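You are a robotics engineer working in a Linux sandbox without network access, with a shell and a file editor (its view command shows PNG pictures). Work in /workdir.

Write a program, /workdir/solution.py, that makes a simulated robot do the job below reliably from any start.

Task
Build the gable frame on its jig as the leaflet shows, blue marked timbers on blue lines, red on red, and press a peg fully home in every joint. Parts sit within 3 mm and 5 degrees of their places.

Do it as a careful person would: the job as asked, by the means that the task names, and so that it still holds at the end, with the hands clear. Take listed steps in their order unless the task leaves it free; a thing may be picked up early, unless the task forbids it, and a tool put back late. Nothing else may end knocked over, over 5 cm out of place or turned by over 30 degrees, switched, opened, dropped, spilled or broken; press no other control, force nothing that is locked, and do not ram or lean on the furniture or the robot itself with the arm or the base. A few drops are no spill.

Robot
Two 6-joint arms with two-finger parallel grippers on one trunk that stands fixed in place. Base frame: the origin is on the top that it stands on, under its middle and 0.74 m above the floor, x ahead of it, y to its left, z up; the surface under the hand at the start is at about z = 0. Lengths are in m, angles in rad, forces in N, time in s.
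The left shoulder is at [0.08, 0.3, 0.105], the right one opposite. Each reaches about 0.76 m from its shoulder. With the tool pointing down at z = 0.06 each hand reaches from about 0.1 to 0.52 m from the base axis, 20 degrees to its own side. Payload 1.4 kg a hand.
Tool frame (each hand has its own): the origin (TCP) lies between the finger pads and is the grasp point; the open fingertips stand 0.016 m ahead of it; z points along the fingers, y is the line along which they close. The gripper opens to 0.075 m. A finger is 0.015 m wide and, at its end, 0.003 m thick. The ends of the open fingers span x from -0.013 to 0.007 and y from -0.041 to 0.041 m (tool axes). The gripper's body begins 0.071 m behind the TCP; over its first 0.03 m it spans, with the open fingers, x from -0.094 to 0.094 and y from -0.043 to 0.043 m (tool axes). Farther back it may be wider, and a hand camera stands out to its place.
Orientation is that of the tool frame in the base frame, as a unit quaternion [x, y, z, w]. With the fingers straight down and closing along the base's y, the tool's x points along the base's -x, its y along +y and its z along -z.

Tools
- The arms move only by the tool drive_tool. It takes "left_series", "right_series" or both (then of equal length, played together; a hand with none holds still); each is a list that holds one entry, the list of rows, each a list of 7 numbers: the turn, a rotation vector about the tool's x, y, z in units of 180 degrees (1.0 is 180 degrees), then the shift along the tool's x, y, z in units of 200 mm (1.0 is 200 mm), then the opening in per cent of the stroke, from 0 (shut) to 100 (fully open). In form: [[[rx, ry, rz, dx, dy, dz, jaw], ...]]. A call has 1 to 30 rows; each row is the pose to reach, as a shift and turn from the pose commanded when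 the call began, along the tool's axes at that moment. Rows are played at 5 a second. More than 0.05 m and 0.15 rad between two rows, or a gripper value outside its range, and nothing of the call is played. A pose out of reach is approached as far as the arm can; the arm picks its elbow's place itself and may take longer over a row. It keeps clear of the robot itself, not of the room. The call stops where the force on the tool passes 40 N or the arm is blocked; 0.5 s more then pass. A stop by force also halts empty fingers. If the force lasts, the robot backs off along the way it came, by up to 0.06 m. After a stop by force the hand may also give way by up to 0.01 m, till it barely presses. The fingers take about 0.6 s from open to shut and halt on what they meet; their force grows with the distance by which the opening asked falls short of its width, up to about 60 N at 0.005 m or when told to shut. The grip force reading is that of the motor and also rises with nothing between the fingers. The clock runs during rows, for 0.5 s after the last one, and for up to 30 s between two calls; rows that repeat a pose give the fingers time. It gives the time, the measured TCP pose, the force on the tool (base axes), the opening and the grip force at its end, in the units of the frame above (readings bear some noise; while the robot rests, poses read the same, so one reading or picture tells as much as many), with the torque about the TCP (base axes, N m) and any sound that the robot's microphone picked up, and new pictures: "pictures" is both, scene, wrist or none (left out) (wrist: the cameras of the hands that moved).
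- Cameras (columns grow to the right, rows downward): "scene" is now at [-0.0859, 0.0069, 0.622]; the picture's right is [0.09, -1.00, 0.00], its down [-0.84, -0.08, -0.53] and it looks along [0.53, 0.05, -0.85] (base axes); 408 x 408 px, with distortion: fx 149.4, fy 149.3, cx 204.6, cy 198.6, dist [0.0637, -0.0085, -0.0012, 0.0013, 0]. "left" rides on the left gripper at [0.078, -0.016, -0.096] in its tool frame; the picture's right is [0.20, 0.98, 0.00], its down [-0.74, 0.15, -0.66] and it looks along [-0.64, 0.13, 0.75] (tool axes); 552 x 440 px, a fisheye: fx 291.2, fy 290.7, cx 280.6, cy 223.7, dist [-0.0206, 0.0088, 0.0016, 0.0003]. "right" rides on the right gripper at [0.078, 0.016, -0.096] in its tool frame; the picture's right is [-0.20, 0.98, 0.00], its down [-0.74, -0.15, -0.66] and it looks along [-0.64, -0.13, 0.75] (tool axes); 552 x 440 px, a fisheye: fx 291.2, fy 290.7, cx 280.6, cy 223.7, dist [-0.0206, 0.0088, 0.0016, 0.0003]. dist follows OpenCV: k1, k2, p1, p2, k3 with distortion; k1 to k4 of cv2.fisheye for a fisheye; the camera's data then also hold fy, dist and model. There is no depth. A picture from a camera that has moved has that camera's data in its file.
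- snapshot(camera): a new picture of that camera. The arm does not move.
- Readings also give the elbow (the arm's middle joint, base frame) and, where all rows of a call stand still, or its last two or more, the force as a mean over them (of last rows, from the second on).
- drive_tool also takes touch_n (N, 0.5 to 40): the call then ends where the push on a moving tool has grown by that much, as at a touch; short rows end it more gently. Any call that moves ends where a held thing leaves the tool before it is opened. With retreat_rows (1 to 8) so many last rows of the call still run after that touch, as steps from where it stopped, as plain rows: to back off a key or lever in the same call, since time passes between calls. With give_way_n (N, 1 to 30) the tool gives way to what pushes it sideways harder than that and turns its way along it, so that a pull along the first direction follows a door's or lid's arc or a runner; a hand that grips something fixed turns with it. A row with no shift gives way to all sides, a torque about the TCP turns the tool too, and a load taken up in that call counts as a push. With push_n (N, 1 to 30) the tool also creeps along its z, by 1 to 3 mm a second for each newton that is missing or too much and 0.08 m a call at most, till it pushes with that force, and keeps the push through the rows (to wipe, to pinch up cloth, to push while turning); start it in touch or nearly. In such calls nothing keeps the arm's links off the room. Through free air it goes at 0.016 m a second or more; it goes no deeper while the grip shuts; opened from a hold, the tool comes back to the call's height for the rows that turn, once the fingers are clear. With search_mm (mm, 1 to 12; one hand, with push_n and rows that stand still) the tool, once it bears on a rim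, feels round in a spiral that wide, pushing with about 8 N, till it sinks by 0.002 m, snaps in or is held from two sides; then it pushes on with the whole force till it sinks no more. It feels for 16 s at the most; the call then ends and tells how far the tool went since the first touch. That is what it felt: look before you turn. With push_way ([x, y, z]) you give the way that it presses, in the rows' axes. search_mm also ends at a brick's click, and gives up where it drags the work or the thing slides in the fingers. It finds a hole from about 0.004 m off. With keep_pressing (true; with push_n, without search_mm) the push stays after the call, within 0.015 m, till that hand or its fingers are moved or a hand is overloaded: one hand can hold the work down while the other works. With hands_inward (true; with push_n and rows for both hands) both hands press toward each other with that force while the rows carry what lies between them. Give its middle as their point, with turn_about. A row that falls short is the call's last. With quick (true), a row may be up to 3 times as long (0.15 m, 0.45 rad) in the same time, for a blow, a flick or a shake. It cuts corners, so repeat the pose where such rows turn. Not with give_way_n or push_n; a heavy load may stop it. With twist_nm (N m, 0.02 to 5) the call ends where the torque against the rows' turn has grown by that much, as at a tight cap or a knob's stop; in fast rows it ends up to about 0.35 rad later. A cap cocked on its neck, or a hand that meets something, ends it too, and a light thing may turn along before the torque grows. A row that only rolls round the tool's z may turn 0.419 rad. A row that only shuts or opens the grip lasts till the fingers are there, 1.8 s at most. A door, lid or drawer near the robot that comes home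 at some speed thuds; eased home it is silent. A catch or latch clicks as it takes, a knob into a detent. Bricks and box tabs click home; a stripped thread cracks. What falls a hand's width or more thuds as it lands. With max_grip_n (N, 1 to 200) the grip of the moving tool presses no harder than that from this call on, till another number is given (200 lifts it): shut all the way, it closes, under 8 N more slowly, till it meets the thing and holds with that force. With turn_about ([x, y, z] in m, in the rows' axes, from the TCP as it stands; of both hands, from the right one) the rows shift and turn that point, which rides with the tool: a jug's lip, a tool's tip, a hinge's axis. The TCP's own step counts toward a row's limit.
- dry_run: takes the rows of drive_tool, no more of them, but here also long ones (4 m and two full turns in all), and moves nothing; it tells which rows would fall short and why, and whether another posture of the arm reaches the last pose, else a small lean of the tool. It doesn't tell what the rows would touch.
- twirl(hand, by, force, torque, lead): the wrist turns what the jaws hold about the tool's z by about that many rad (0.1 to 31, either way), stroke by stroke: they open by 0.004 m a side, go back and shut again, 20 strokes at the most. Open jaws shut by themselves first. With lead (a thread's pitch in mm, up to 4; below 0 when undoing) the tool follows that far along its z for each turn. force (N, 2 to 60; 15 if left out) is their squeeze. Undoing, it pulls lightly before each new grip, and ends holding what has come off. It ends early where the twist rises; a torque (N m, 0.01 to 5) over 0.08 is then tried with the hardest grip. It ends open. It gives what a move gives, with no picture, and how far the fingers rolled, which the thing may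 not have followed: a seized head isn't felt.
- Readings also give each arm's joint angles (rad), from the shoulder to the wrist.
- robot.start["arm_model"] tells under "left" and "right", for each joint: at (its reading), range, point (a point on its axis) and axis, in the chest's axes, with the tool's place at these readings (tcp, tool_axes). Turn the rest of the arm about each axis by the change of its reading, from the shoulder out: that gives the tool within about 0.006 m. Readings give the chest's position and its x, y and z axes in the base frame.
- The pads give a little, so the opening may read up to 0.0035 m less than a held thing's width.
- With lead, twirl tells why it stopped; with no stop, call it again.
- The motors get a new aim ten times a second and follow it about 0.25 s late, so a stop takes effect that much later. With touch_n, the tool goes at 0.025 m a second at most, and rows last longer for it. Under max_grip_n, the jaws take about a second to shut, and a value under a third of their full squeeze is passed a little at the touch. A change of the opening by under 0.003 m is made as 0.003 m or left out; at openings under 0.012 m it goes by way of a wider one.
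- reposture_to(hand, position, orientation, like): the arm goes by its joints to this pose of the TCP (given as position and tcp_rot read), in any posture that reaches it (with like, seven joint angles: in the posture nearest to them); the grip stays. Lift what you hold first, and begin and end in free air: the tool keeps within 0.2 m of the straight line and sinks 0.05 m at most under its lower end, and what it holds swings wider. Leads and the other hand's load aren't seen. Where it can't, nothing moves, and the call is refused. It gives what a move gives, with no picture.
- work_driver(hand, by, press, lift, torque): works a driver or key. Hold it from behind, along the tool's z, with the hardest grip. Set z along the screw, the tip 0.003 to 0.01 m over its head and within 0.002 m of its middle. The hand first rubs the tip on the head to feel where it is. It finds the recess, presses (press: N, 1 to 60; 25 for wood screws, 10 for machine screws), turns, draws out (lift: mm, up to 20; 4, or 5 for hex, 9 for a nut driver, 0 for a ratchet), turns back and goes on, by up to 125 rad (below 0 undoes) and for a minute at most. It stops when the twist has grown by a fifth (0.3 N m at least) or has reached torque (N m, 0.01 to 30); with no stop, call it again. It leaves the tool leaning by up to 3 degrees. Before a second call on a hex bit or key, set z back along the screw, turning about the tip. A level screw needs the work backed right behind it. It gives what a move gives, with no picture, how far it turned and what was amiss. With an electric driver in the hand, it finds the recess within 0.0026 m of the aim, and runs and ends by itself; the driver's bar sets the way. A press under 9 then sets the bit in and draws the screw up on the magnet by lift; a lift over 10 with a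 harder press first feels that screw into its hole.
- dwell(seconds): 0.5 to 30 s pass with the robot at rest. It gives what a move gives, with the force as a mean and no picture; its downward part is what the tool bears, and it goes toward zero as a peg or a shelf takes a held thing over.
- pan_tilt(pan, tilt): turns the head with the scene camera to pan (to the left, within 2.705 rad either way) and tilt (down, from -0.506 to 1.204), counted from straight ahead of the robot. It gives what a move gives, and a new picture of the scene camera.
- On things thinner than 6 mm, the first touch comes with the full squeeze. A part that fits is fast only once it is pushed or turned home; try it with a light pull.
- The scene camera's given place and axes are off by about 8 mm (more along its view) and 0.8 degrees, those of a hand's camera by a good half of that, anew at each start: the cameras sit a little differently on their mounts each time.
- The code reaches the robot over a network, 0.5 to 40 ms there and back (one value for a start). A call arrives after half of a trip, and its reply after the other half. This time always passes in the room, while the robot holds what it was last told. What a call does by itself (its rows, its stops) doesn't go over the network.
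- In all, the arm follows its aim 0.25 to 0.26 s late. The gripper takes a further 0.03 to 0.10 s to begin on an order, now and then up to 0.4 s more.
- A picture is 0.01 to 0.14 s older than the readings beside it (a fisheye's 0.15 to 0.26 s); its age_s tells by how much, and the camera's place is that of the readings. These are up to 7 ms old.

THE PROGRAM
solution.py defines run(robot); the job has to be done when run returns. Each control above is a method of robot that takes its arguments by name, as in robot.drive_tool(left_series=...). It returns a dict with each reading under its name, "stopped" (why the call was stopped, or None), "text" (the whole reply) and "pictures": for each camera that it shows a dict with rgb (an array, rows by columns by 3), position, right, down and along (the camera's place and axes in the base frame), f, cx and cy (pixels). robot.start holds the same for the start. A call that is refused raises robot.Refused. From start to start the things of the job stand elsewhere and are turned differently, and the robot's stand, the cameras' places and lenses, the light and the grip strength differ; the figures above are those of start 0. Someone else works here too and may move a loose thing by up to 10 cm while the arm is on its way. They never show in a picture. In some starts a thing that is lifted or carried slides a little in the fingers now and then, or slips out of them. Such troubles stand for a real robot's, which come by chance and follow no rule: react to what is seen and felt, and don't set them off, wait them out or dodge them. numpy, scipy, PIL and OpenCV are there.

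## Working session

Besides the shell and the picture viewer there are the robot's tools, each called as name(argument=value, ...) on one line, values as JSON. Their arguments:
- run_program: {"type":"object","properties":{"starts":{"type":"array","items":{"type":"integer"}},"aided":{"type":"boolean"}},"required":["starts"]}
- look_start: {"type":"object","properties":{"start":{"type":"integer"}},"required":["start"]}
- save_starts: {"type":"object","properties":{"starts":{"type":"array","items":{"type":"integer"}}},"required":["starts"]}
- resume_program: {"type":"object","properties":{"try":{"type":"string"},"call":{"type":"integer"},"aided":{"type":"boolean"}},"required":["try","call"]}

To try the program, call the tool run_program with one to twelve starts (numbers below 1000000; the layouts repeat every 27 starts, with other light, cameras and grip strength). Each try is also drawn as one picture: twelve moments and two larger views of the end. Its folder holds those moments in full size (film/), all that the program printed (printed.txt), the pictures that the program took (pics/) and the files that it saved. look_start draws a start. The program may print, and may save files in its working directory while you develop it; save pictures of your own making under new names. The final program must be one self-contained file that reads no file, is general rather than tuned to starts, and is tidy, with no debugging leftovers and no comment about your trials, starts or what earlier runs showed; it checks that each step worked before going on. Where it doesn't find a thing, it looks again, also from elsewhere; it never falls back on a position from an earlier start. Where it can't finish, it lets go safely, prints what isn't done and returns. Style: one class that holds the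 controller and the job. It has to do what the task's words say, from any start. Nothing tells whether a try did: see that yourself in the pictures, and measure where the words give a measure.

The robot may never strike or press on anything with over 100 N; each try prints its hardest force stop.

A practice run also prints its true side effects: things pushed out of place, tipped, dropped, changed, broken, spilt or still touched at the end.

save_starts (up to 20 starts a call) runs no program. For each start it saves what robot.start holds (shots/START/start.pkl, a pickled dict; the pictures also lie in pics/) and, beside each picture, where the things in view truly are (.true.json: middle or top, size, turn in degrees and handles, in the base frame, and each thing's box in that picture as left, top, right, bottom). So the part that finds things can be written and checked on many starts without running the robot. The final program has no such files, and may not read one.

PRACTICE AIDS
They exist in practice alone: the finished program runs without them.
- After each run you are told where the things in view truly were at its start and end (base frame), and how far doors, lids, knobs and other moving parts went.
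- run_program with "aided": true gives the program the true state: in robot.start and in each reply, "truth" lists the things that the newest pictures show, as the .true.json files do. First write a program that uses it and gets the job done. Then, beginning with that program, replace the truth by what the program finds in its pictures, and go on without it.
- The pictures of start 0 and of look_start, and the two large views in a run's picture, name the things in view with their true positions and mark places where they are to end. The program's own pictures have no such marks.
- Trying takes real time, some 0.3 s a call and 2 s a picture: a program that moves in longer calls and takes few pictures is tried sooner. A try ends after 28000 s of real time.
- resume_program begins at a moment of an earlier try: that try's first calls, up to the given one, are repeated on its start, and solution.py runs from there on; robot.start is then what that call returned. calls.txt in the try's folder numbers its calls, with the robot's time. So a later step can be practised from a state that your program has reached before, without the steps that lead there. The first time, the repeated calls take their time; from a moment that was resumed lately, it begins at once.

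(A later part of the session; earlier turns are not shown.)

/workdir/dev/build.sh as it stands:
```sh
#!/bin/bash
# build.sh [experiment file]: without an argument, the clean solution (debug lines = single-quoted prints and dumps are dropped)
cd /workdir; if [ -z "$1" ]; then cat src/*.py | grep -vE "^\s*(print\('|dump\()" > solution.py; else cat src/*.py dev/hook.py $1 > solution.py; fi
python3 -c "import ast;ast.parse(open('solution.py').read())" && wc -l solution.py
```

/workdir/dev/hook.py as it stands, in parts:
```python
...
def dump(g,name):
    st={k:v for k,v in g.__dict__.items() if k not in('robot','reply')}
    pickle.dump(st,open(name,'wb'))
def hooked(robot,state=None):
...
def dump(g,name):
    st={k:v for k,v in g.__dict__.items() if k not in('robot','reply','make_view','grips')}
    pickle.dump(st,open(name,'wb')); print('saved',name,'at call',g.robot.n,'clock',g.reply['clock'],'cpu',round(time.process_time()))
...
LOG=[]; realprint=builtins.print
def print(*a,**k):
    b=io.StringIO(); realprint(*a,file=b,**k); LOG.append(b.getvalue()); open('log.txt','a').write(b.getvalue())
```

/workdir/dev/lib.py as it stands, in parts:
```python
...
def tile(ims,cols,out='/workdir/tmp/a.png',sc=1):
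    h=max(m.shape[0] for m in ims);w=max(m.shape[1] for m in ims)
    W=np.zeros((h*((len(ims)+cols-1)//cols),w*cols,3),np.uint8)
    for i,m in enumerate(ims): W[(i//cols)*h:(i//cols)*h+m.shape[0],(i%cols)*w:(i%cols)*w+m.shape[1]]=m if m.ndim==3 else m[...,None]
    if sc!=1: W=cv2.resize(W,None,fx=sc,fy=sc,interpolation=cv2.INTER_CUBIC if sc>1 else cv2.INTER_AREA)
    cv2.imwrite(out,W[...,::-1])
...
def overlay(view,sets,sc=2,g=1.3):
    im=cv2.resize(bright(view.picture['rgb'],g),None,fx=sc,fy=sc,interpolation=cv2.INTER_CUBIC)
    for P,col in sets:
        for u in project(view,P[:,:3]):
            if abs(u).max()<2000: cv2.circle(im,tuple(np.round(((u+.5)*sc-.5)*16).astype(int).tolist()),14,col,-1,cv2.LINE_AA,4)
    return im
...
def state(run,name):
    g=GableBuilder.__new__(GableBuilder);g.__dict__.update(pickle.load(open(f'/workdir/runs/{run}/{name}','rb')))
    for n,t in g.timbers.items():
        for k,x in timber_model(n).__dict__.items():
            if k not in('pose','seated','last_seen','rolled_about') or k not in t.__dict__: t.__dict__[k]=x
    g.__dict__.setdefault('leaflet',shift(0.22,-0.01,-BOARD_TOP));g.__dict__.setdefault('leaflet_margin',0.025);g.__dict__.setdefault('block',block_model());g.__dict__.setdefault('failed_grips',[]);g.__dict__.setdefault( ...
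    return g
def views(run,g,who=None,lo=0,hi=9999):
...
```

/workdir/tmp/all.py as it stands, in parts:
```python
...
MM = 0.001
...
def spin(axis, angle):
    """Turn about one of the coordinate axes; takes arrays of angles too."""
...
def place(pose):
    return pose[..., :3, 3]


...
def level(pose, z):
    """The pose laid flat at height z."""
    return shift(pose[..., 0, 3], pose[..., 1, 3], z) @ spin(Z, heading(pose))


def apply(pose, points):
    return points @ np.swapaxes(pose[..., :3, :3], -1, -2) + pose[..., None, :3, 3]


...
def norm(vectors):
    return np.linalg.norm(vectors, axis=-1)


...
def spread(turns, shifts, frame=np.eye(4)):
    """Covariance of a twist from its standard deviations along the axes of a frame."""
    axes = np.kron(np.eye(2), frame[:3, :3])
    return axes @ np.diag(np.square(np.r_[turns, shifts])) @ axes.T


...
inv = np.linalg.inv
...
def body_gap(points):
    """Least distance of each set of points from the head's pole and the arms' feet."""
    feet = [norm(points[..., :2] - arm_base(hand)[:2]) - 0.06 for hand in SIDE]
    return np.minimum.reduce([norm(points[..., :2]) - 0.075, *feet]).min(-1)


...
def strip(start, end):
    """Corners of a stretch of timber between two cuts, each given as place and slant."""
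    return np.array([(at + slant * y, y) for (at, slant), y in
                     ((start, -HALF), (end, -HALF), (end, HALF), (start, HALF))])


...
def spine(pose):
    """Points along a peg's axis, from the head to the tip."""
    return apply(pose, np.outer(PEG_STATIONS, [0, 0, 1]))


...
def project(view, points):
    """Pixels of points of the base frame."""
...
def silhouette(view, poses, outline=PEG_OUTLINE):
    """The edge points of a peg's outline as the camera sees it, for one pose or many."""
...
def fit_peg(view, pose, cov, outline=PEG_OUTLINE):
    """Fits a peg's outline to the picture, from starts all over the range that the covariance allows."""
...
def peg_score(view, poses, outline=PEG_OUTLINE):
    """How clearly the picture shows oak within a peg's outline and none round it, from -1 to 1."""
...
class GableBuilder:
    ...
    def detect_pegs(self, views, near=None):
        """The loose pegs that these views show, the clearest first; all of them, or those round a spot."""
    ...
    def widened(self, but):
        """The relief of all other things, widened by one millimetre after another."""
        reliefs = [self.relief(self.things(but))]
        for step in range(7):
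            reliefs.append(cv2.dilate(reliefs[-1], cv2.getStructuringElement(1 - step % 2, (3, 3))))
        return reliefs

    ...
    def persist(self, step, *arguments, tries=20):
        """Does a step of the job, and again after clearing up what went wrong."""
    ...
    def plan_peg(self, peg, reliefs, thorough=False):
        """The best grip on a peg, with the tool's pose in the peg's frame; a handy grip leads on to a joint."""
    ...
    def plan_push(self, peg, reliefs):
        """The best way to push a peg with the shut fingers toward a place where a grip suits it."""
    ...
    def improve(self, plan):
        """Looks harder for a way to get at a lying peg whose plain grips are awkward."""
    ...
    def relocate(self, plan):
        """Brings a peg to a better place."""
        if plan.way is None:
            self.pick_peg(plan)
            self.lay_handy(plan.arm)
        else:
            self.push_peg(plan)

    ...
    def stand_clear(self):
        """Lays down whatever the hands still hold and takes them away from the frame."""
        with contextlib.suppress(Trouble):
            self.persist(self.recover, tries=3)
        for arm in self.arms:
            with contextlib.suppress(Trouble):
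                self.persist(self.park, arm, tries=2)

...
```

```bash
cd /workdir; cat > dev/x22.py <<'E'
def run(robot):
    g=hooked(robot); out=[]; force=[int(os.getcwd().split('start')[1]) in (7,13,8)]*2
    try:
        for arm in g.arms: g.persist(g.calibrate,arm,tries=3)
        g.persist(g.take_stock); dump(g,'survey.pkl')
        def step():
            plans=[p for p in (g.plan_peg(peg,g.widened(peg)) for peg in g.pegs) if p.cost>10 or getattr(p.peg,'dragged',0)]
            if not plans: return False
            plan=g.improve(min(plans,key=lambda p:min(p.cost,99)-100*getattr(p.peg,'dragged',0)))
            if force and force[-1] and body_gap(spine(plan.peg.pose))>0.07 and not getattr(plan.peg,'dragged',0):
                force.pop(); p=g.plan_push(plan.peg,g.widened(plan.peg)); plan=p if p.cost<99 else plan
            s=f'{g.robot.n} c{plan.cost:.0f}{plan.arm.hand[0]}{plan.width*1e3:.0f}{(place(plan.peg.pose)[:2]*1e3).round().astype(int)}'
            print('peg', g.robot.n, round(plan.cost, 1), plan.arm.hand, plan.width, plan.handy, place(plan.peg.pose) * 1e3, inv(plan.tool)[:3, 2], plan.way)
            out.append(s); old=place(plan.peg.pose)
            g.relocate(plan)
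            if plan.way is not None:
                near=[p for p in g.pegs if norm(place(p.pose)-old)<0.07]
                if near:
                    p=min(near,key=lambda p:norm(place(p.pose)-old-0.02*plan.way)); p.dragged=1; out[-1]+=f' push{((place(p.pose)-old)*1e3).round().astype(int)}'
                else: out[-1]+=' push?'
            else: out[-1]+=' ok'
            return True
        for _ in range(8):
            if not g.persist(step,tries=6): break
    except Exception: print('CRASH',traceback.format_exc()[-600:])
    g.stand_clear()
    realprint(' | '.join(out)); realprint(''.join(l[8:60].strip()+'; ' for l in LOG if 'TROUBLE' in l or '~' in l)[-600:]+''.join(l for l in LOG if 'CRASH' in l),g.robot.n)
E
dev/build.sh dev/x22.py
```

```text
2245 solution.py
```

run_program(starts=[4,6,7,8,11,13,14])

```text
start 4: the program ran to its end; ended at 334 s after 131 calls; force stops 0; side effects: none; picture: runs/038_start4/film.png
truly, at the start (base frame, m): tie beam middle [0.397, 0.324, 0.01], turned -5.0 degrees; collar beam middle [0.433, 0.538, 0.01], turned 100.0 degrees; blue marked post middle [0.292, 0.452, 0.01], turned 20.0 degrees; blue marked brace middle [0.279, -0.223, 0.01], turned -2.0 degrees; blue marked rafter middle [0.362, -0.158, 0.01], turned 0.0 degrees; red marked post middle [0.575, -0.265, 0.01], turned 103.0 degrees; red marked rafter middle [0.375, 0.385, 0.01], turned 0.0 degrees; oak peg middle [0.441, -0.404, 0.007], turned -3.0 degrees; oak peg middle [0.189, -0.276, 0.007], turned -126.0 degrees; oak peg middle [0.549, -0.134, 0.006], turned -66.0 degrees; oak peg middle [0.136, -0.242, 0.007], turned -57.0 degrees; oak peg middle [0.521, -0.284, 0.007], turned -82.0 degrees; oak peg middle [0.384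, -0.213, 0.007], turned 160.0 degrees; oak peg middle [0.147, -0.172, 0.007], turned -101.0 degrees; oak peg middle [0.281, -0.458, 0.007], turned 74.0 degrees; peg block middle [0.375, -0.31, 0.013], turned -90.0 degrees
truly, at the end (base frame, m): tie beam middle [0.397, 0.324, 0.01], turned -5.0 degrees; collar beam middle [0.433, 0.538, 0.01], turned 100.0 degrees; blue marked post middle [0.292, 0.452, 0.01], turned 20.0 degrees; blue marked brace middle [0.279, -0.223, 0.01], turned -2.0 degrees; blue marked rafter middle [0.362, -0.158, 0.01], turned 0.0 degrees; red marked post middle [0.575, -0.265, 0.01], turned 103.0 degrees; red marked brace middle [0.628, 0.486, 0.01], turned 166.0 degrees; red marked rafter middle [0.375, 0.385, 0.01], turned 0.0 degrees; oak peg middle [0.57, -0.429, 0.007], turned 30.0 degrees; oak peg middle [0.441, -0.404, 0.007], turned -3.0 degrees; oak peg middle [0.189, -0.276, 0.007], turned -126.0 degrees; oak peg middle [0.488, -0.206, 0.006], turned -62.0 degrees; oak peg middle [0.192, -0.136, 0.006], turned -46.0 degrees; oak peg middle [0.521, -0.284, 0.007], turned -82.0 degrees; oak peg middle [0.186, -0.398, 0.006], turned -35.0 degrees; oak peg middle [0.126, -0.379, 0.007], turned 113.0 degrees
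85 c11r13[ 160 -326] | 97 c13r13[ 161 -326] | 102 c20r8[ 126 -246] ok | 114 c12r35[ 538 -136] ok
the fingers missed the peg 94; a peg has moved 99;  131

start 6: the program ran to its end; ended at 304 s after 119 calls; force stops 0; side effects: none; picture: runs/038_start6/film.png
truly, at the start (base frame, m): tie beam middle [0.412, 0.325, 0.01], turned -1.0 degrees; collar beam middle [0.385, 0.606, 0.01], turned 174.0 degrees; blue marked post middle [0.251, 0.493, 0.01], turned -32.0 degrees; blue marked brace middle [0.218, -0.222, 0.01], turned -11.0 degrees; blue marked rafter middle [0.375, -0.17, 0.01], turned 0.0 degrees; red marked post middle [0.572, -0.229, 0.01], turned -173.0 degrees; red marked brace middle [0.447, 0.454, 0.01], turned 2.0 degrees; red marked rafter middle [0.394, 0.38, 0.01], turned 2.0 degrees; oak peg middle [0.244, -0.417, 0.007], turned -5.0 degrees; oak peg middle [0.189, -0.35, 0.007], turned 141.0 degrees; oak peg middle [0.408, -0.229, 0.007], turned 66.0 degrees; oak peg middle [0.325, -0.141, 0.006], turned -111.0 degrees; oak peg middle [0.296, -0.405, 0.007], turned 80.0 degrees; oak peg middle [0.46, -0.129, 0.014], turned -68.0 degrees; oak peg middle [0.347, -0.44, 0.007], turned -156.0 degrees; oak peg middle [0.523, -0.324, 0.007], turned -3.0 degrees
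truly, at the end (base frame, m): tie beam middle [0.412, 0.325, 0.01], turned -1.0 degrees; collar beam middle [0.385, 0.606, 0.01], turned 174.0 degrees; blue marked post middle [0.251, 0.493, 0.01], turned -32.0 degrees; blue marked brace middle [0.219, -0.222, 0.01], turned -11.0 degrees; blue marked rafter middle [0.375, -0.17, 0.01], turned 0.0 degrees; red marked post middle [0.572, -0.229, 0.01], turned -173.0 degrees; red marked brace middle [0.447, 0.454, 0.01], turned 2.0 degrees; red marked rafter middle [0.394, 0.38, 0.01], turned 2.0 degrees; oak peg middle [0.244, -0.417, 0.007], turned -5.0 degrees; oak peg middle [0.189, -0.35, 0.007], turned 141.0 degrees; oak peg middle [0.408, -0.229, 0.007], turned 66.0 degrees; oak peg middle [0.34, -0.21, 0.006], turned 90.0 degrees; oak peg middle [0.296, -0.405, 0.007], turned 80.0 degrees; oak peg middle [0.46, -0.129, 0.014], turned -68.0 degrees; oak peg middle [0.347, -0.44, 0.007], turned -156.0 degrees; oak peg middle [0.523, -0.324, 0.007], turned -3.0 degrees
87 c15l13[ 151 -281] ok | 102 c11r35[ 324 -139] ok
 119

start 7: the program ran to its end; ended at 341 s after 129 calls; force stops 0; side effects: none; picture: runs/038_start7/film.png
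truly, at the start (base frame, m): tie beam middle [0.388, 0.344, 0.01], turned -1.0 degrees; collar beam middle [0.289, 0.502, 0.01], turned -2.0 degrees; blue marked post middle [0.375, 0.584, 0.01], turned -18.0 degrees; blue marked brace middle [0.285, -0.225, 0.01], turned 0.0 degrees; blue marked rafter middle [0.308, -0.18, 0.01], turned -3.0 degrees; red marked post middle [0.578, -0.252, 0.01], turned 25.0 degrees; red marked brace middle [0.471, 0.442, 0.01], turned -1.0 degrees; red marked rafter middle [0.385, 0.388, 0.01], turned 1.0 degrees; oak peg middle [0.12, -0.141, 0.007], turned 103.0 degrees; oak peg middle [0.3, -0.264, 0.007], turned -19.0 degrees; oak peg middle [0.446, -0.404, 0.007], turned -148.0 degrees; oak peg middle [0.415, -0.132, 0.012], turned -70.0 degrees; oak peg middle [0.347, -0.135, 0.012], turned -99.0 degrees; oak peg middle [0.492, -0.143, 0.006], turned -99.0 degrees; oak peg middle [0.563, -0.146, 0.006], turned 126.0 degrees; oak peg middle [0.474, -0.214, 0.007], turned -54.0 degrees
truly, at the end (base frame, m): tie beam middle [0.388, 0.344, 0.01], turned -1.0 degrees; collar beam middle [0.289, 0.502, 0.01], turned -2.0 degrees; blue marked post middle [0.375, 0.584, 0.01], turned -18.0 degrees; blue marked brace middle [0.401, -0.222, 0.01], turned 4.0 degrees; blue marked rafter middle [0.31, -0.18, 0.01], turned -3.0 degrees; red marked post middle [0.578, -0.252, 0.01], turned 25.0 degrees; red marked brace middle [0.471, 0.442, 0.01], turned -1.0 degrees; red marked rafter middle [0.385, 0.388, 0.01], turned 1.0 degrees; oak peg middle [0.124, -0.143, 0.006], turned 9.0 degrees; oak peg middle [0.28, -0.247, 0.006], turned 90.0 degrees; oak peg middle [0.446, -0.404, 0.007], turned -148.0 degrees; oak peg middle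 [0.168, -0.418, 0.007], turned -169.0 degrees; oak peg middle [0.415, -0.132, 0.012], turned -70.0 degrees; oak peg middle [0.347, -0.135, 0.012], turned -100.0 degrees; oak peg middle [0.492, -0.143, 0.006], turned -99.0 degrees; oak peg middle [0.563, -0.146, 0.006], turned 126.0 degrees
85 c18l0[ 267 -134] push[0 1 0] | 92 c12r35[ 267 -132] ok | 105 c29r0[ 309 -264] push[46 10  0] | 112 c8r35[ 356 -254] ok
 129

start 8: the program ran to its end; ended at 372 s after 141 calls; force stops 0; side effects: none; picture: runs/038_start8/film.png
truly, at the start (base frame, m): tie beam middle [0.381, 0.318, 0.01], turned -2.0 degrees; collar beam middle [0.439, 0.567, 0.01], turned 170.0 degrees; blue marked post middle [0.295, 0.559, 0.01], turned -85.0 degrees; blue marked brace middle [0.285, -0.225, 0.01], turned 0.0 degrees; blue marked rafter middle [0.375, -0.17, 0.01], turned 0.0 degrees; red marked post middle [0.463, -0.224, 0.01], turned 0.0 degrees; red marked brace middle [0.487, 0.489, 0.01], turned 18.0 degrees; red marked rafter middle [0.313, 0.409, 0.01], turned -3.0 degrees; oak peg middle [0.416, -0.135, 0.006], turned -66.0 degrees; oak peg middle [0.161, -0.287, 0.007], turned -175.0 degrees; oak peg middle [0.123, -0.191, 0.007], turned 85.0 degrees; oak peg middle [0.577, -0.356, 0.007], turned -60.0 degrees; oak peg middle [0.402, -0.463, 0.007], turned -4.0 degrees; oak peg middle [0.499, -0.139, 0.007], turned -167.0 degrees; oak peg middle [0.543, -0.171, 0.007], turned 23.0 degrees; oak peg middle [0.198, -0.379, 0.007], turned 51.0 degrees
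truly, at the end (base frame, m): tie beam middle [0.381, 0.318, 0.01], turned -2.0 degrees; collar beam middle [0.439, 0.567, 0.01], turned 170.0 degrees; blue marked post middle [0.295, 0.559, 0.01], turned -85.0 degrees; blue marked brace middle [0.285, -0.225, 0.01], turned 0.0 degrees; blue marked rafter middle [0.36, -0.171, 0.01], turned 0.0 degrees; red marked post middle [0.463, -0.224, 0.01], turned 0.0 degrees; red marked brace middle [0.487, 0.489, 0.01], turned 18.0 degrees; red marked rafter middle [0.313, 0.409, 0.01], turned -3.0 degrees; oak peg middle [0.278, -0.107, 0.018], turned -68.0 degrees; oak peg middle [0.181, -0.175, 0.006], turned 65.0 degrees; oak peg middle [0.123, -0.191, 0.007], turned 85.0 degrees; oak peg middle [0.577, -0.356, 0.007], turned -60.0 degrees; oak peg middle [0.402, -0.463, 0.007], turned -4.0 degrees; oak peg middle [0.428, -0.107, 0.018], turned 46.0 degrees; oak peg middle [0.543, -0.171, 0.007], turned 23.0 degrees; oak peg middle [0.198, -0.379, 0.007], turned 51.0 degrees
85 c29r0[ 496 -132] push[-44   3   0] | 93 c16r35[ 453 -129] ok | 105 c12r13[ 162 -285] ok | 117 c29r0[ 412 -130] push[-9  4  0] | 125 c12r35[ 403 -126] ok
 141

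start 11: the program ran to its end; ended at 247 s after 101 calls; force stops 0; side effects: none; picture: runs/038_start11/film.png
truly, at the start (base frame, m): tie beam middle [0.388, 0.264, 0.01], turned -1.0 degrees; collar beam middle [0.38, 0.504, 0.01], turned 150.0 degrees; blue marked post middle [0.192, 0.336, 0.01], turned 15.0 degrees; blue marked brace middle [0.293, -0.278, 0.01], turned 3.0 degrees; blue marked rafter middle [0.374, -0.232, 0.01], turned 2.0 degrees; red marked post middle [0.483, -0.281, 0.01], turned -5.0 degrees; red marked brace middle [0.556, 0.383, 0.01], turned -10.0 degrees; red marked rafter middle [0.458, 0.324, 0.01], turned -1.0 degrees; oak peg middle [0.168, -0.107, 0.007], turned 104.0 degrees; oak peg middle [0.17, -0.253, 0.007], turned 111.0 degrees; oak peg middle [0.207, -0.425, 0.007], turned -65.0 degrees; oak peg middle [0.669, -0.238, 0.007], turned -76.0 degrees; oak peg middle [0.269, -0.443, 0.007], turned 22.0 degrees; oak peg middle [0.622, -0.254, 0.007], turned 149.0 degrees; oak peg middle [0.165, -0.345, 0.007], turned 100.0 degrees; oak peg middle [0.551, -0.186, 0.007], turned -18.0 degrees
truly, at the end (base frame, m): tie beam middle [0.388, 0.264, 0.01], turned -1.0 degrees; collar beam middle [0.38, 0.504, 0.01], turned 150.0 degrees; blue marked post middle [0.192, 0.336, 0.01], turned 15.0 degrees; blue marked brace middle [0.293, -0.278, 0.01], turned 3.0 degrees; blue marked rafter middle [0.374, -0.232, 0.01], turned 2.0 degrees; red marked post middle [0.483, -0.281, 0.01], turned -5.0 degrees; red marked brace middle [0.556, 0.383, 0.01], turned -10.0 degrees; red marked rafter middle [0.458, 0.324, 0.01], turned -1.0 degrees; oak peg middle [0.168, -0.107, 0.007], turned 104.0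 degrees; oak peg middle [0.17, -0.253, 0.007], turned 111.0 degrees; oak peg middle [0.207, -0.425, 0.007], turned -65.0 degrees; oak peg middle [0.43, -0.159, 0.018], turned -114.0 degrees; oak peg middle [0.269, -0.443, 0.007], turned 22.0 degrees; oak peg middle [0.622, -0.254, 0.007], turned 149.0 degrees; oak peg middle [0.165, -0.345, 0.007], turned 100.0 degrees; oak peg middle [0.551, -0.186, 0.007], turned -18.0 degrees
85 c10r35[ 669 -249] ok
 101

start 13: the program ran to its end; ended at 304 s after 121 calls; force stops 0; side effects: none; picture: runs/038_start13/film.png
truly, at the start (base frame, m): tie beam middle [0.467, 0.337, 0.01], turned 2.0 degrees; collar beam middle [0.415, 0.569, 0.01], turned 179.0 degrees; blue marked post middle [0.271, 0.48, 0.01], turned -159.0 degrees; blue marked brace middle [0.285, -0.225, 0.01], turned 0.0 degrees; blue marked rafter middle [0.342, -0.183, 0.01], turned -1.0 degrees; red marked post middle [0.674, -0.213, 0.01], turned -163.0 degrees; red marked brace middle [0.595, 0.484, 0.01], turned 130.0 degrees; red marked rafter middle [0.346, 0.387, 0.01], turned -1.0 degrees; oak peg middle [0.562, -0.197, 0.007], turned -124.0 degrees; oak peg middle [0.484, -0.133, 0.012], turned -85.0 degrees; oak peg middle [0.553, -0.276, 0.007], turned -163.0 degrees; oak peg middle [0.23, -0.286, 0.007], turned -49.0 degrees; oak peg middle [0.548, -0.347, 0.007], turned -40.0 degrees; oak peg middle [0.335, -0.401, 0.007], turned 19.0 degrees; oak peg middle [0.361, -0.131, 0.006], turned -84.0 degrees; oak peg middle [0.463, -0.422, 0.007], turned 24.0 degrees
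truly, at the end (base frame, m): tie beam middle [0.467, 0.337, 0.01], turned 2.0 degrees; collar beam middle [0.415, 0.569, 0.01], turned 179.0 degrees; blue marked post middle [0.271, 0.48, 0.01], turned -159.0 degrees; blue marked brace middle [0.285, -0.225, 0.01], turned 0.0 degrees; blue marked rafter middle [0.342, -0.183, 0.01], turned -1.0 degrees; red marked post middle [0.674, -0.213, 0.01], turned -163.0 degrees; red marked brace middle [0.595, 0.484, 0.01], turned 130.0 degrees; red marked rafter middle [0.346, 0.387, 0.01], turned -1.0 degrees; oak peg middle [0.562, -0.197, 0.007], turned -124.0 degrees; oak peg middle [0.253, -0.353, 0.006], turned 0.0 degrees; oak peg middle [0.484, -0.133, 0.012], turned -85.0 degrees; oak peg middle [0.553, -0.276, 0.007], turned -163.0 degrees; oak peg middle [0.23, -0.286, 0.007], turned -49.0 degrees; oak peg middle [0.548, -0.347, 0.007], turned -40.0 degrees; oak peg middle [0.335, -0.401, 0.007], turned 19.0 degrees; oak peg middle [0.278, -0.105, 0.018], turned -46.0 degrees
85 c10r8[ 159 -327] ok | 98 c30r0[ 355 -131] push[47 -1  0] | 106 c11r35[ 403 -132] ok
 121

start 14: the program ran to its end; ended at 384 s after 155 calls; force stops 0; side effects: none; picture: runs/038_start14/film.png
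truly, at the start (base frame, m): tie beam middle [0.41, 0.323, 0.01], turned 0.0 degrees; collar beam middle [0.176, 0.472, 0.01], turned 179.0 degrees; blue marked post middle [0.295, 0.593, 0.01], turned -50.0 degrees; blue marked brace middle [0.285, -0.225, 0.01], turned 0.0 degrees; blue marked rafter middle [0.334, -0.181, 0.01], turned 2.0 degrees; red marked post middle [0.583, -0.192, 0.01], turned 12.0 degrees; red marked brace middle [0.554, 0.482, 0.01], turned -109.0 degrees; red marked rafter middle [0.31, 0.396, 0.01], turned 12.0 degrees; oak peg middle [0.211, -0.368, 0.007], turned 54.0 degrees; oak peg middle [0.564, -0.275, 0.007], turned 128.0 degrees; oak peg middle [0.586, -0.331, 0.007], turned 14.0 degrees; oak peg middle [0.367, -0.364, 0.006], turned -101.0 degrees; oak peg middle [0.567, -0.066, 0.006], turned -17.0 degrees; oak peg middle [0.466, -0.328, 0.025], turned 54.0 degrees; oak peg middle [0.272, -0.394, 0.007], turned -101.0 degrees; oak peg middle [0.515, -0.305, 0.007], turned 80.0 degrees
truly, at the end (base frame, m): tie beam middle [0.41, 0.323, 0.01], turned 0.0 degrees; collar beam middle [0.176, 0.472, 0.01], turned 179.0 degrees; blue marked post middle [0.295, 0.593, 0.01], turned -50.0 degrees; blue marked brace middle [0.285, -0.225, 0.01], turned 0.0 degrees; blue marked rafter middle [0.334, -0.181, 0.01], turned 2.0 degrees; red marked post middle [0.583, -0.192, 0.01], turned 12.0 degrees; red marked brace middle [0.554, 0.482, 0.01], turned -109.0 degrees; red marked rafter middle [0.31, 0.396, 0.01], turned 12.0 degrees; oak peg middle [0.211, -0.368, 0.007], turned 54.0 degrees; oak peg middle [0.564, -0.275, 0.007], turned 128.0 degrees; oak peg middle [0.586, -0.331, 0.007], turned 14.0 degrees; oak peg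 middle [0.367, -0.364, 0.006], turned -101.0 degrees; oak peg middle [0.565, -0.046, 0.006], turned 13.0 degrees; oak peg middle [0.466, -0.328, 0.025], turned 54.0 degrees; oak peg middle [0.272, -0.394, 0.007], turned -101.0 degrees; oak peg middle [0.515, -0.305, 0.007], turned 80.0 degrees
86 c11r13[ 513 -130] | 99 c25r0[558 -57] | 104 c14r13[ 513 -130] | 115 c32r0[560 -55] | 120 c15r35[ 514 -131] ok | 133 c31r0[561 -59] push[-5 21  5] | 140 c34r0[556 -38] push[ 1 10  0] | 147 c33r0[556 -28]
the fingers missed the peg 96; a peg has moved 101; the fingers missed the peg 112; a peg has moved 117; a peg has moved 149;  155
```

```bash
cd /workdir; for s in 14 4 7; do echo == $s; grep -E "^peg|TROUBLE|picked|!|descended|again" runs/038_start$s/log.txt | cut -c1-170 | head -34; done; cat tmp/t54.py tmp/t62.py
```

```text
== 14
peg 86 11.2 right 0.013000000000000001 False [ 512.831 -130.133    6.5  ] [ 0.998 -0.065  0.017] None
    descended [1.1 1.3 4.6]
    again [ 0.9 -0.3  0.7]
TROUBLE the fingers missed the peg 96
peg 99 25.4 right 0 False [557.973 -57.318  10.938] [ 0.531 -0.445 -0.721] [-0.011  1.     0.   ]
TROUBLE a peg has moved 101
peg 104 13.9 right 0.013000000000000001 False [ 512.597 -129.737    6.491] [ 0.909 -0.406 -0.093] None
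    descended [ 0.2 -0.1  0.4]
TROUBLE the fingers missed the peg 112
peg 115 31.7 right 0 False [560.112 -54.784  11.982] [-0.035 -0.612  0.79 ] [-0.011  1.     0.   ]
TROUBLE a peg has moved 117
peg 120 14.8 right 0.035 False [ 513.769 -130.765    6.49 ] [ 0.298 -0.945  0.134] None
    descended [-0.  -1.   0.3]
   picked 126 0.85 0.0338
peg 133 31.3 right 0 False [560.967 -58.634   6.5  ] [ 0.811 -0.188 -0.555] [-0.011  1.     0.   ]
    descended [-0.7 -0.2  0.5]
peg 140 33.8 right 0 False [555.69  -37.894  11.982] [-0.43  -0.05   0.901] [-0.011  1.     0.   ]
    descended [ 1.2 -0.7  1.9]
peg 147 33.2 right 0 False [556.465 -28.006  11.982] [-0.38   0.322  0.867] [-0.011  1.     0.   ]
TROUBLE a peg has moved 149
== 4
peg 85 11.5 right 0.013000000000000001 False [ 159.956 -326.465    6.5  ] [0.946 0.251 0.205] None
    descended [0.1 0.6 1.4]
TROUBLE the fingers missed the peg 94
peg 97 12.8 right 0.013000000000000001 False [ 160.509 -326.391    6.5  ] [0.808 0.497 0.318] None
TROUBLE a peg has moved 99
peg 102 20.5 right 0.008 False [ 125.527 -246.243    6.5  ] [-1.     0.    -0.003] None
    descended [-0.1  0.   0.6]
   picked 108 0.97 0.0067
peg 114 11.9 right 0.035 False [ 537.996 -135.768    6.5  ] [ 0.125 -0.991  0.042] None
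    descended [-0.3  0.   0.5]
   picked 121 0.92 0.0339
== 7
peg 85 17.7 left 0 False [ 267.258 -133.534    6.5  ] [0.822 0.018 0.569] [ 0.926 -0.377  0.   ]
    descended [-0.4 -0.9 -0.4]
peg 92 11.6 right 0.035 False [ 267.246 -132.195    6.5  ] [-0.045 -0.999  0.013] None
    descended [-0.   1.6  0.2]
   picked 99 0.87 0.0338
peg 105 29.5 right 0 False [ 309.443 -263.971    6.5  ] [ 0.299 -0.952  0.061] [1.    0.006 0.   ]
    descended [1.7 0.6 0.2]
peg 112 8.1 right 0.035 False [ 355.813 -254.049    6.5  ] [ 0.01  1.   -0.  ] None
    descended [1.5 3.6 4.8]
    again [1.8 2.5 4.6]
   picked 119 0.95 0.0338
exec(open('/workdir/dev/lib.py').read())
import re
ims=[]
for spec in sys.argv[1:]:
    run,ns=spec.split(':'); L=open(f'runs/{run}/log.txt').read()
    plans=[(int(m[0]),np.array(m[1].split(),float)) for m in re.findall(r'\npeg (\d+) .*?\[(.*?)\]',L)]
    for n in map(int,ns.split(',')):
        g=state(run,f'trouble{n}.pkl')
        v=views(run,g,None,n-12,n); v=[x for x in v if 'close_in' in x.who][-1]
        P=[p for k,p in plans if k<n][-1]/1e3
        tool=g.failed_grips[-1]; w=float(re.findall(r'\npeg %d \S+ \S+ (\S+)'%[k for k,p in plans if k<n][-1],L)[0])
        F=apply(tool,finger_points([w+PEG_ROOM])); F=F[F[:,2]<0.014]
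        sets=[(F,(255,0,255)),(apply(g.jig,around(BOARD,0,100)),(0,255,0))]
        im=overlay(v,sets,3,1.5);u=project(v,P[None])[0]*3; x,y=np.clip(u.astype(int)-250,0,(552*3-500,440*3-500))
        im=im[y:y+500,x:x+500].copy();cv2.putText(im,f'{run[9:]}:{v.n}',(5,20),0,.7,(255,255,0),2);ims.append(im)
        print(run,n,w,P*1e3,tool[:3,2],[(t['centre'],t.get('tilt')) for t in v.truth if 'peg' in t['name'] and norm(np.array(t['centre'])-P)<0.03])
tile(ims,3)
exec(open('/workdir/dev/lib.py').read())
ims=[]
for spec in sys.argv[1:]:
    run,ns=spec.split(':');g=state(run,'survey.pkl')
    for n in map(int,ns.split(',')):
      for v in views(run,g,None,n,n):
        im=overlay(v,[],1,1.5);cv2.putText(im,f'{run[9:]}:{v.n} {v.hand[0]}',(5,20),0,.7,(255,255,0),2);ims.append(im)
tile(ims,3)
```

```bash
cd /workdir; cat > tmp/t73.py <<'E'
exec(open('/workdir/dev/lib.py').read())
ims=[]
for spec in sys.argv[1:]:
    run,ns=spec.split(':');g=state(run,'survey.pkl')
    for n in map(int,ns.split(',')):
      for v in views(run,g,None,n,n):
        im=overlay(v,[],2,1.6)[280:780,300:900].copy();cv2.putText(im,f'{run[9:]}:{v.n} {v.hand[0]} {v.who[-3]}',(5,20),0,.7,(255,255,0),2);ims.append(im)
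tile(ims,3,sc=0.85)
E
ls runs/038_start14/v | tail -22 | tr '\n' ' '; ls runs/038_start4/v | tail -14 | tr '\n' ' '; python3 tmp/t73.py 038_start14:88,90,101,107,117,136 038_start4:87,89,99
```

```text
0075.pkl 0077.pkl 0080.pkl 0082.pkl 0084.pkl 0086.pkl 0089.pkl 0090.pkl 0101.pkl 0106.pkl 0107.pkl 0117.pkl 0122.pkl 0123.pkl 0129.pkl 0135.pkl 0136.pkl 0140.pkl 0142.pkl 0143.pkl 0147.pkl 0149.pkl 0077.pkl 0079.pkl 0081.pkl 0083.pkl 0085.pkl 0088.pkl 0089.pkl 0099.pkl 0104.pkl 0105.pkl 0110.pkl 0117.pkl 0118.pkl 0123.pkl 
```

```bash
cd /workdir; python3 tmp/t73.py 038_start14:89,90,101,106,107,117 038_start4:88,89,99
```

```text
(no output)
```

View /workdir/tmp/a.png

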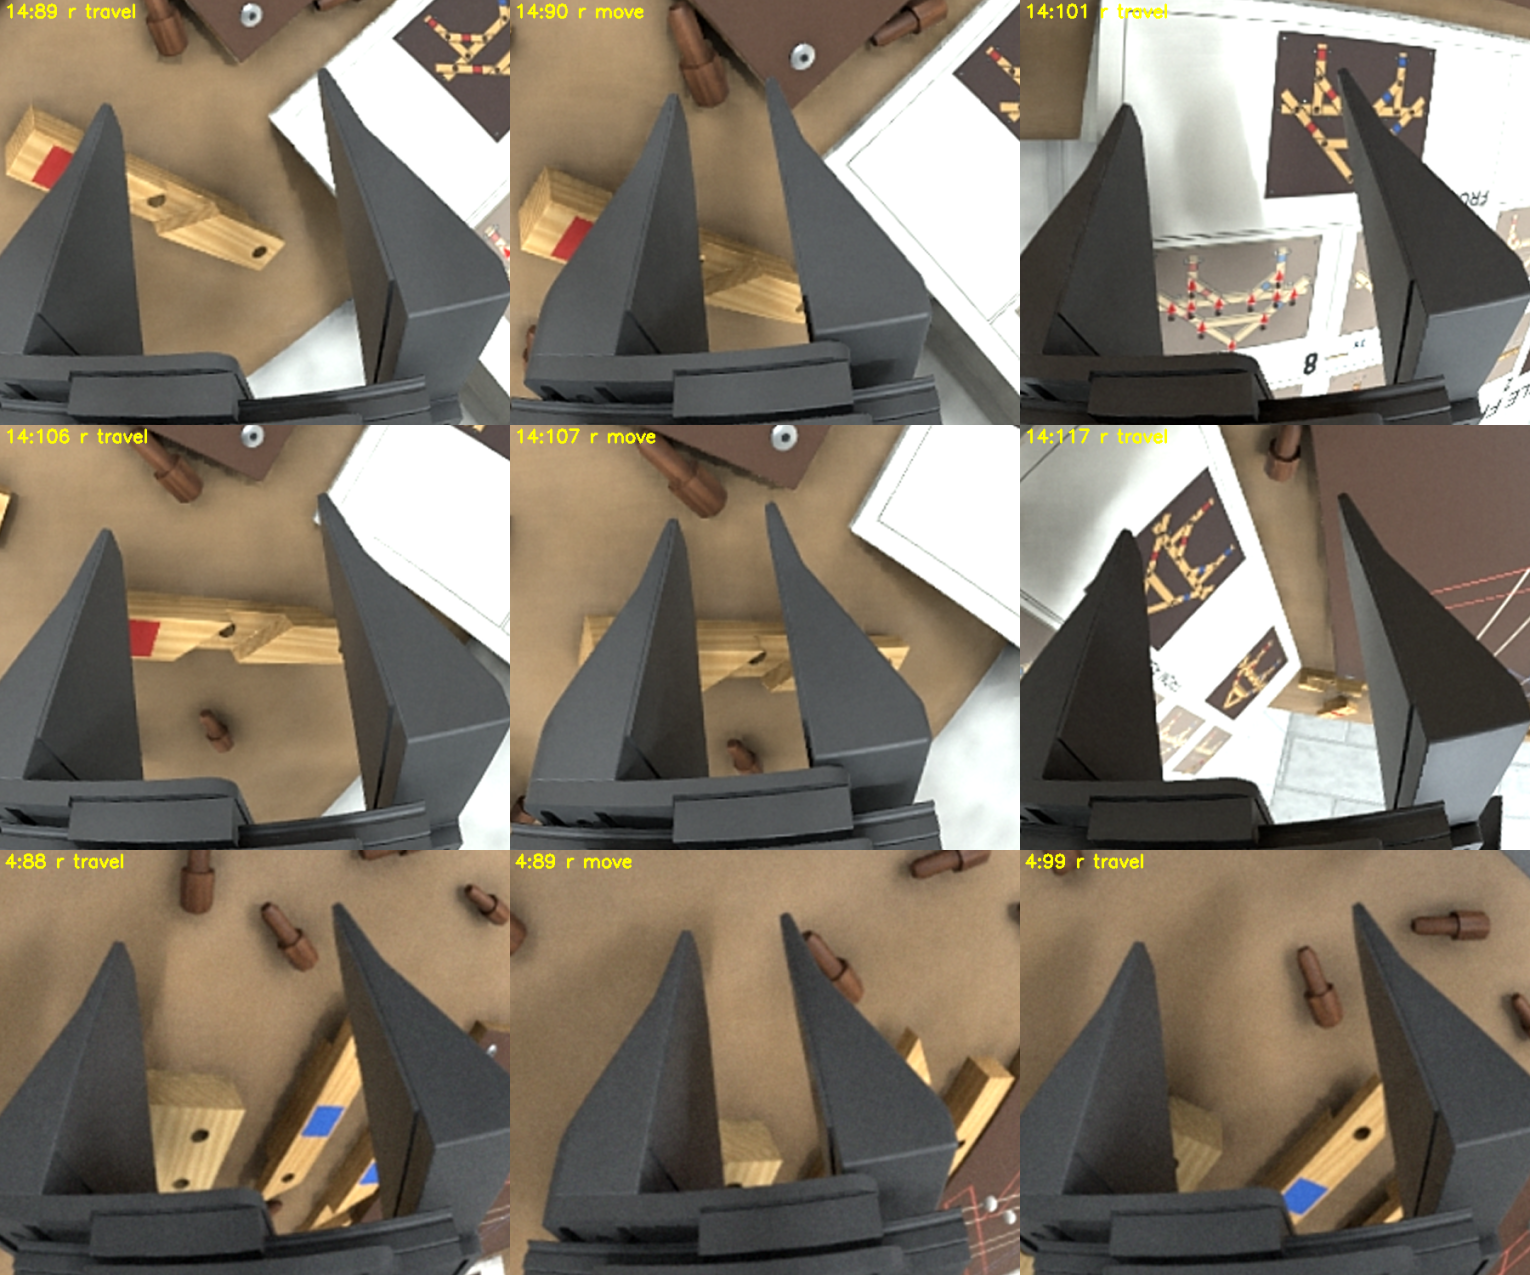

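```bash
cd /workdir; sed -n 89,96p runs/038_start14/calls.txt | cut -c1-200; cat > tmp/t74.py <<'E'
exec(open('/workdir/dev/lib.py').read())
for run,n in (('038_start14',96),('038_start14',112),('038_start4',94),('037_start8',108),('037_start6',109),('037_start6',122)):
    g=state(run,f'trouble{n}.pkl'); T=g.failed_grips[-1]
    p=min(g.pegs,key=lambda p:norm(place(p.pose)-place(T)))
    print(run,n,'tool z',T[:3,2],'y',T[:3,1])
    for w in (0.025,0.013):
        tips=apply(T,np.array([(x,s*w/2,0.016) for s in(-1,1) for x in(-0.008,0.006)]))
        L=apply(inv(level(p.pose@spin(Y,-np.pi/2),0)),tips)
        print('   ',(L*1e3).round(1).tolist())
E
python3 tmp/t74.py
```

```text
89 227.5 s drive_tool
90 230.1 s drive_tool
91 232.1 s drive_tool
92 233.2 s drive_tool
93 234.8 s drive_tool
94 235.9 s drive_tool
95 237.4 s drive_tool
96 239.6 s drive_tool
038_start14 96 tool z [ 0.118  0.387 -0.915] y [0.364 0.84  0.402]
    [[-15.7, 12.0, 1.7], [-1.7, 11.4, 2.3], [-17.1, -10.9, 11.8], [-3.1, -11.5, 12.3]]
    [[-16.0, 6.5, 4.1], [-2.1, 5.9, 4.7], [-16.8, -5.4, 9.3], [-2.8, -6.0, 9.9]]
038_start14 112 tool z [ 0.218  0.33  -0.918] y [0.663 0.64  0.388]
    [[-8.4, 12.5, 1.7], [4.3, 6.8, 2.8], [-18.5, -8.2, 11.3], [-5.8, -13.9, 12.5]]
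    [[-10.8, 7.6, 4.0], [1.9, 1.9, 5.1], [-16.1, -3.2, 9.0], [-3.4, -8.9, 10.1]]
038_start4 94 tool z [-0.26   0.182 -0.948] y [-0.478  0.829  0.29 ]
    [[-17.3, 9.0, 1.4], [-4.2, 13.5, 3.2], [-10.4, -13.9, 8.6], [2.7, -9.4, 10.4]]
    [[-15.6, 3.5, 3.1], [-2.5, 8.0, 4.9], [-12.0, -8.4, 6.9], [1.1, -3.9, 8.7]]
037_start8 108 tool z [-0.463 -0.083 -0.882] y [ 0.207  0.958 -0.199]
    [[-11.1, 13.8, 6.1], [0.5, 8.6, 12.0], [-19.0, -9.4, 1.1], [-7.5, -14.6, 7.1]]
    [[-13.0, 8.3, 4.9], [-1.4, 3.1, 10.8], [-17.1, -3.8, 2.3], [-5.6, -9.0, 8.3]]
037_start6 109 tool z [-0.383 -0.415 -0.825] y [-0.734  0.679  0.   ]
    [[-16.3, 10.1, 0.5], [-5.3, 13.7, 8.4], [-8.4, -13.6, 0.5], [2.6, -10.0, 8.4]]
    [[-14.4, 4.4, 0.5], [-3.4, 8.0, 8.4], [-10.3, -7.9, 0.5], [0.7, -4.3, 8.4]]
037_start6 122 tool z [-0.52  -0.275 -0.809] y [-0.199  0.96  -0.199]
    [[-11.3, 9.3, 6.1], [-0.8, 4.4, 13.8], [-18.7, -14.0, 1.1], [-8.2, -19.0, 8.8]]
    [[-13.1, 3.7, 4.9], [-2.6, -1.3, 12.6], [-16.9, -8.4, 2.3], [-6.4, -13.4, 10.0]]
```

```bash
cd /workdir; cat > tmp/t75.py <<'E'
exec(open('/workdir/dev/lib.py').read())
ims=[]
for run,st,n,xy in (('038_start4','trouble94.pkl',99,(160,-326)),('038_start4','survey.pkl',88,(160,-326)),('038_start4','survey.pkl',89,(160,-326)),('038_start14','trouble112.pkl',117,(560,-55)),('038_start14','trouble117.pkl',140,(560,-45)),('038_start14','trouble117.pkl',147,(560,-40))):
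    g=state(run,st); g.robot=SimpleNamespace(n=0)
    p=min(g.pegs,key=lambda p:norm(place(p.pose)[:2]*1e3-xy)); v=views(run,g,None,n,n)[0]
    seen=[q for q in g.detect_pegs([v],place(p.pose)) if norm(place(q.pose)-place(p.pose))<0.04]
    f=fit_peg(v,p.pose,spread([0.003,0.003,0.1],[2*MM,2*MM,0.1*MM]))
    print(run,n,(spine(p.pose)[[0,-1]]*1e3).round(),[((spine(q.pose)[[0,-1]]*1e3).round().tolist(),round(q.score,2)) for q in seen],f.share,peg_score(v,f.pose))
    im=overlay(v,[(silhouette(v,p.pose),(0,255,0))]+[(silhouette(v,q.pose),(255,0,255)) for q in seen],4,1.6)
    u=project(v,place(p.pose)[None])[0]*4; x,y=np.clip(u.astype(int)-220,0,(552*4-440,440*4-440)); ims.append(im[y:y+440,x:x+440])
tile(ims,3)
E
python3 tmp/t75.py
```

```text
038_start4 99 [[ 176. -323.    7.]
 [ 144. -330.    7.]] [] 0.0 0.03231130114623478
038_start4 88 [[ 175. -322.    7.]
 [ 144. -331.    7.]] [([[176.0, -323.0, 7.0], [144.0, -330.0, 7.0]], np.float64(0.97))] 1.0 0.969731262751988
038_start4 89 [[ 175. -322.    7.]
 [ 144. -331.    7.]] [] 0.0 -0.034062136496816366
038_start14 117 [[547. -60.  20.]
 [574. -49.   3.]] [([[566.0, -43.0, 7.0], [556.0, -75.0, 7.0]], np.float64(0.89))] 0.2857142857142857 0.19940013544900076
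038_start14 140 [[566. -43.   7.]
 [556. -75.   7.]] [([[548.0, -49.0, 20.0], [564.0, -25.0, 3.0]], np.float64(0.72))] 0.25 0.13709286281040736
038_start14 147 [[566. -43.   7.]
 [556. -75.   7.]] [] 0.21428571428571427 0.07463851996830531
```

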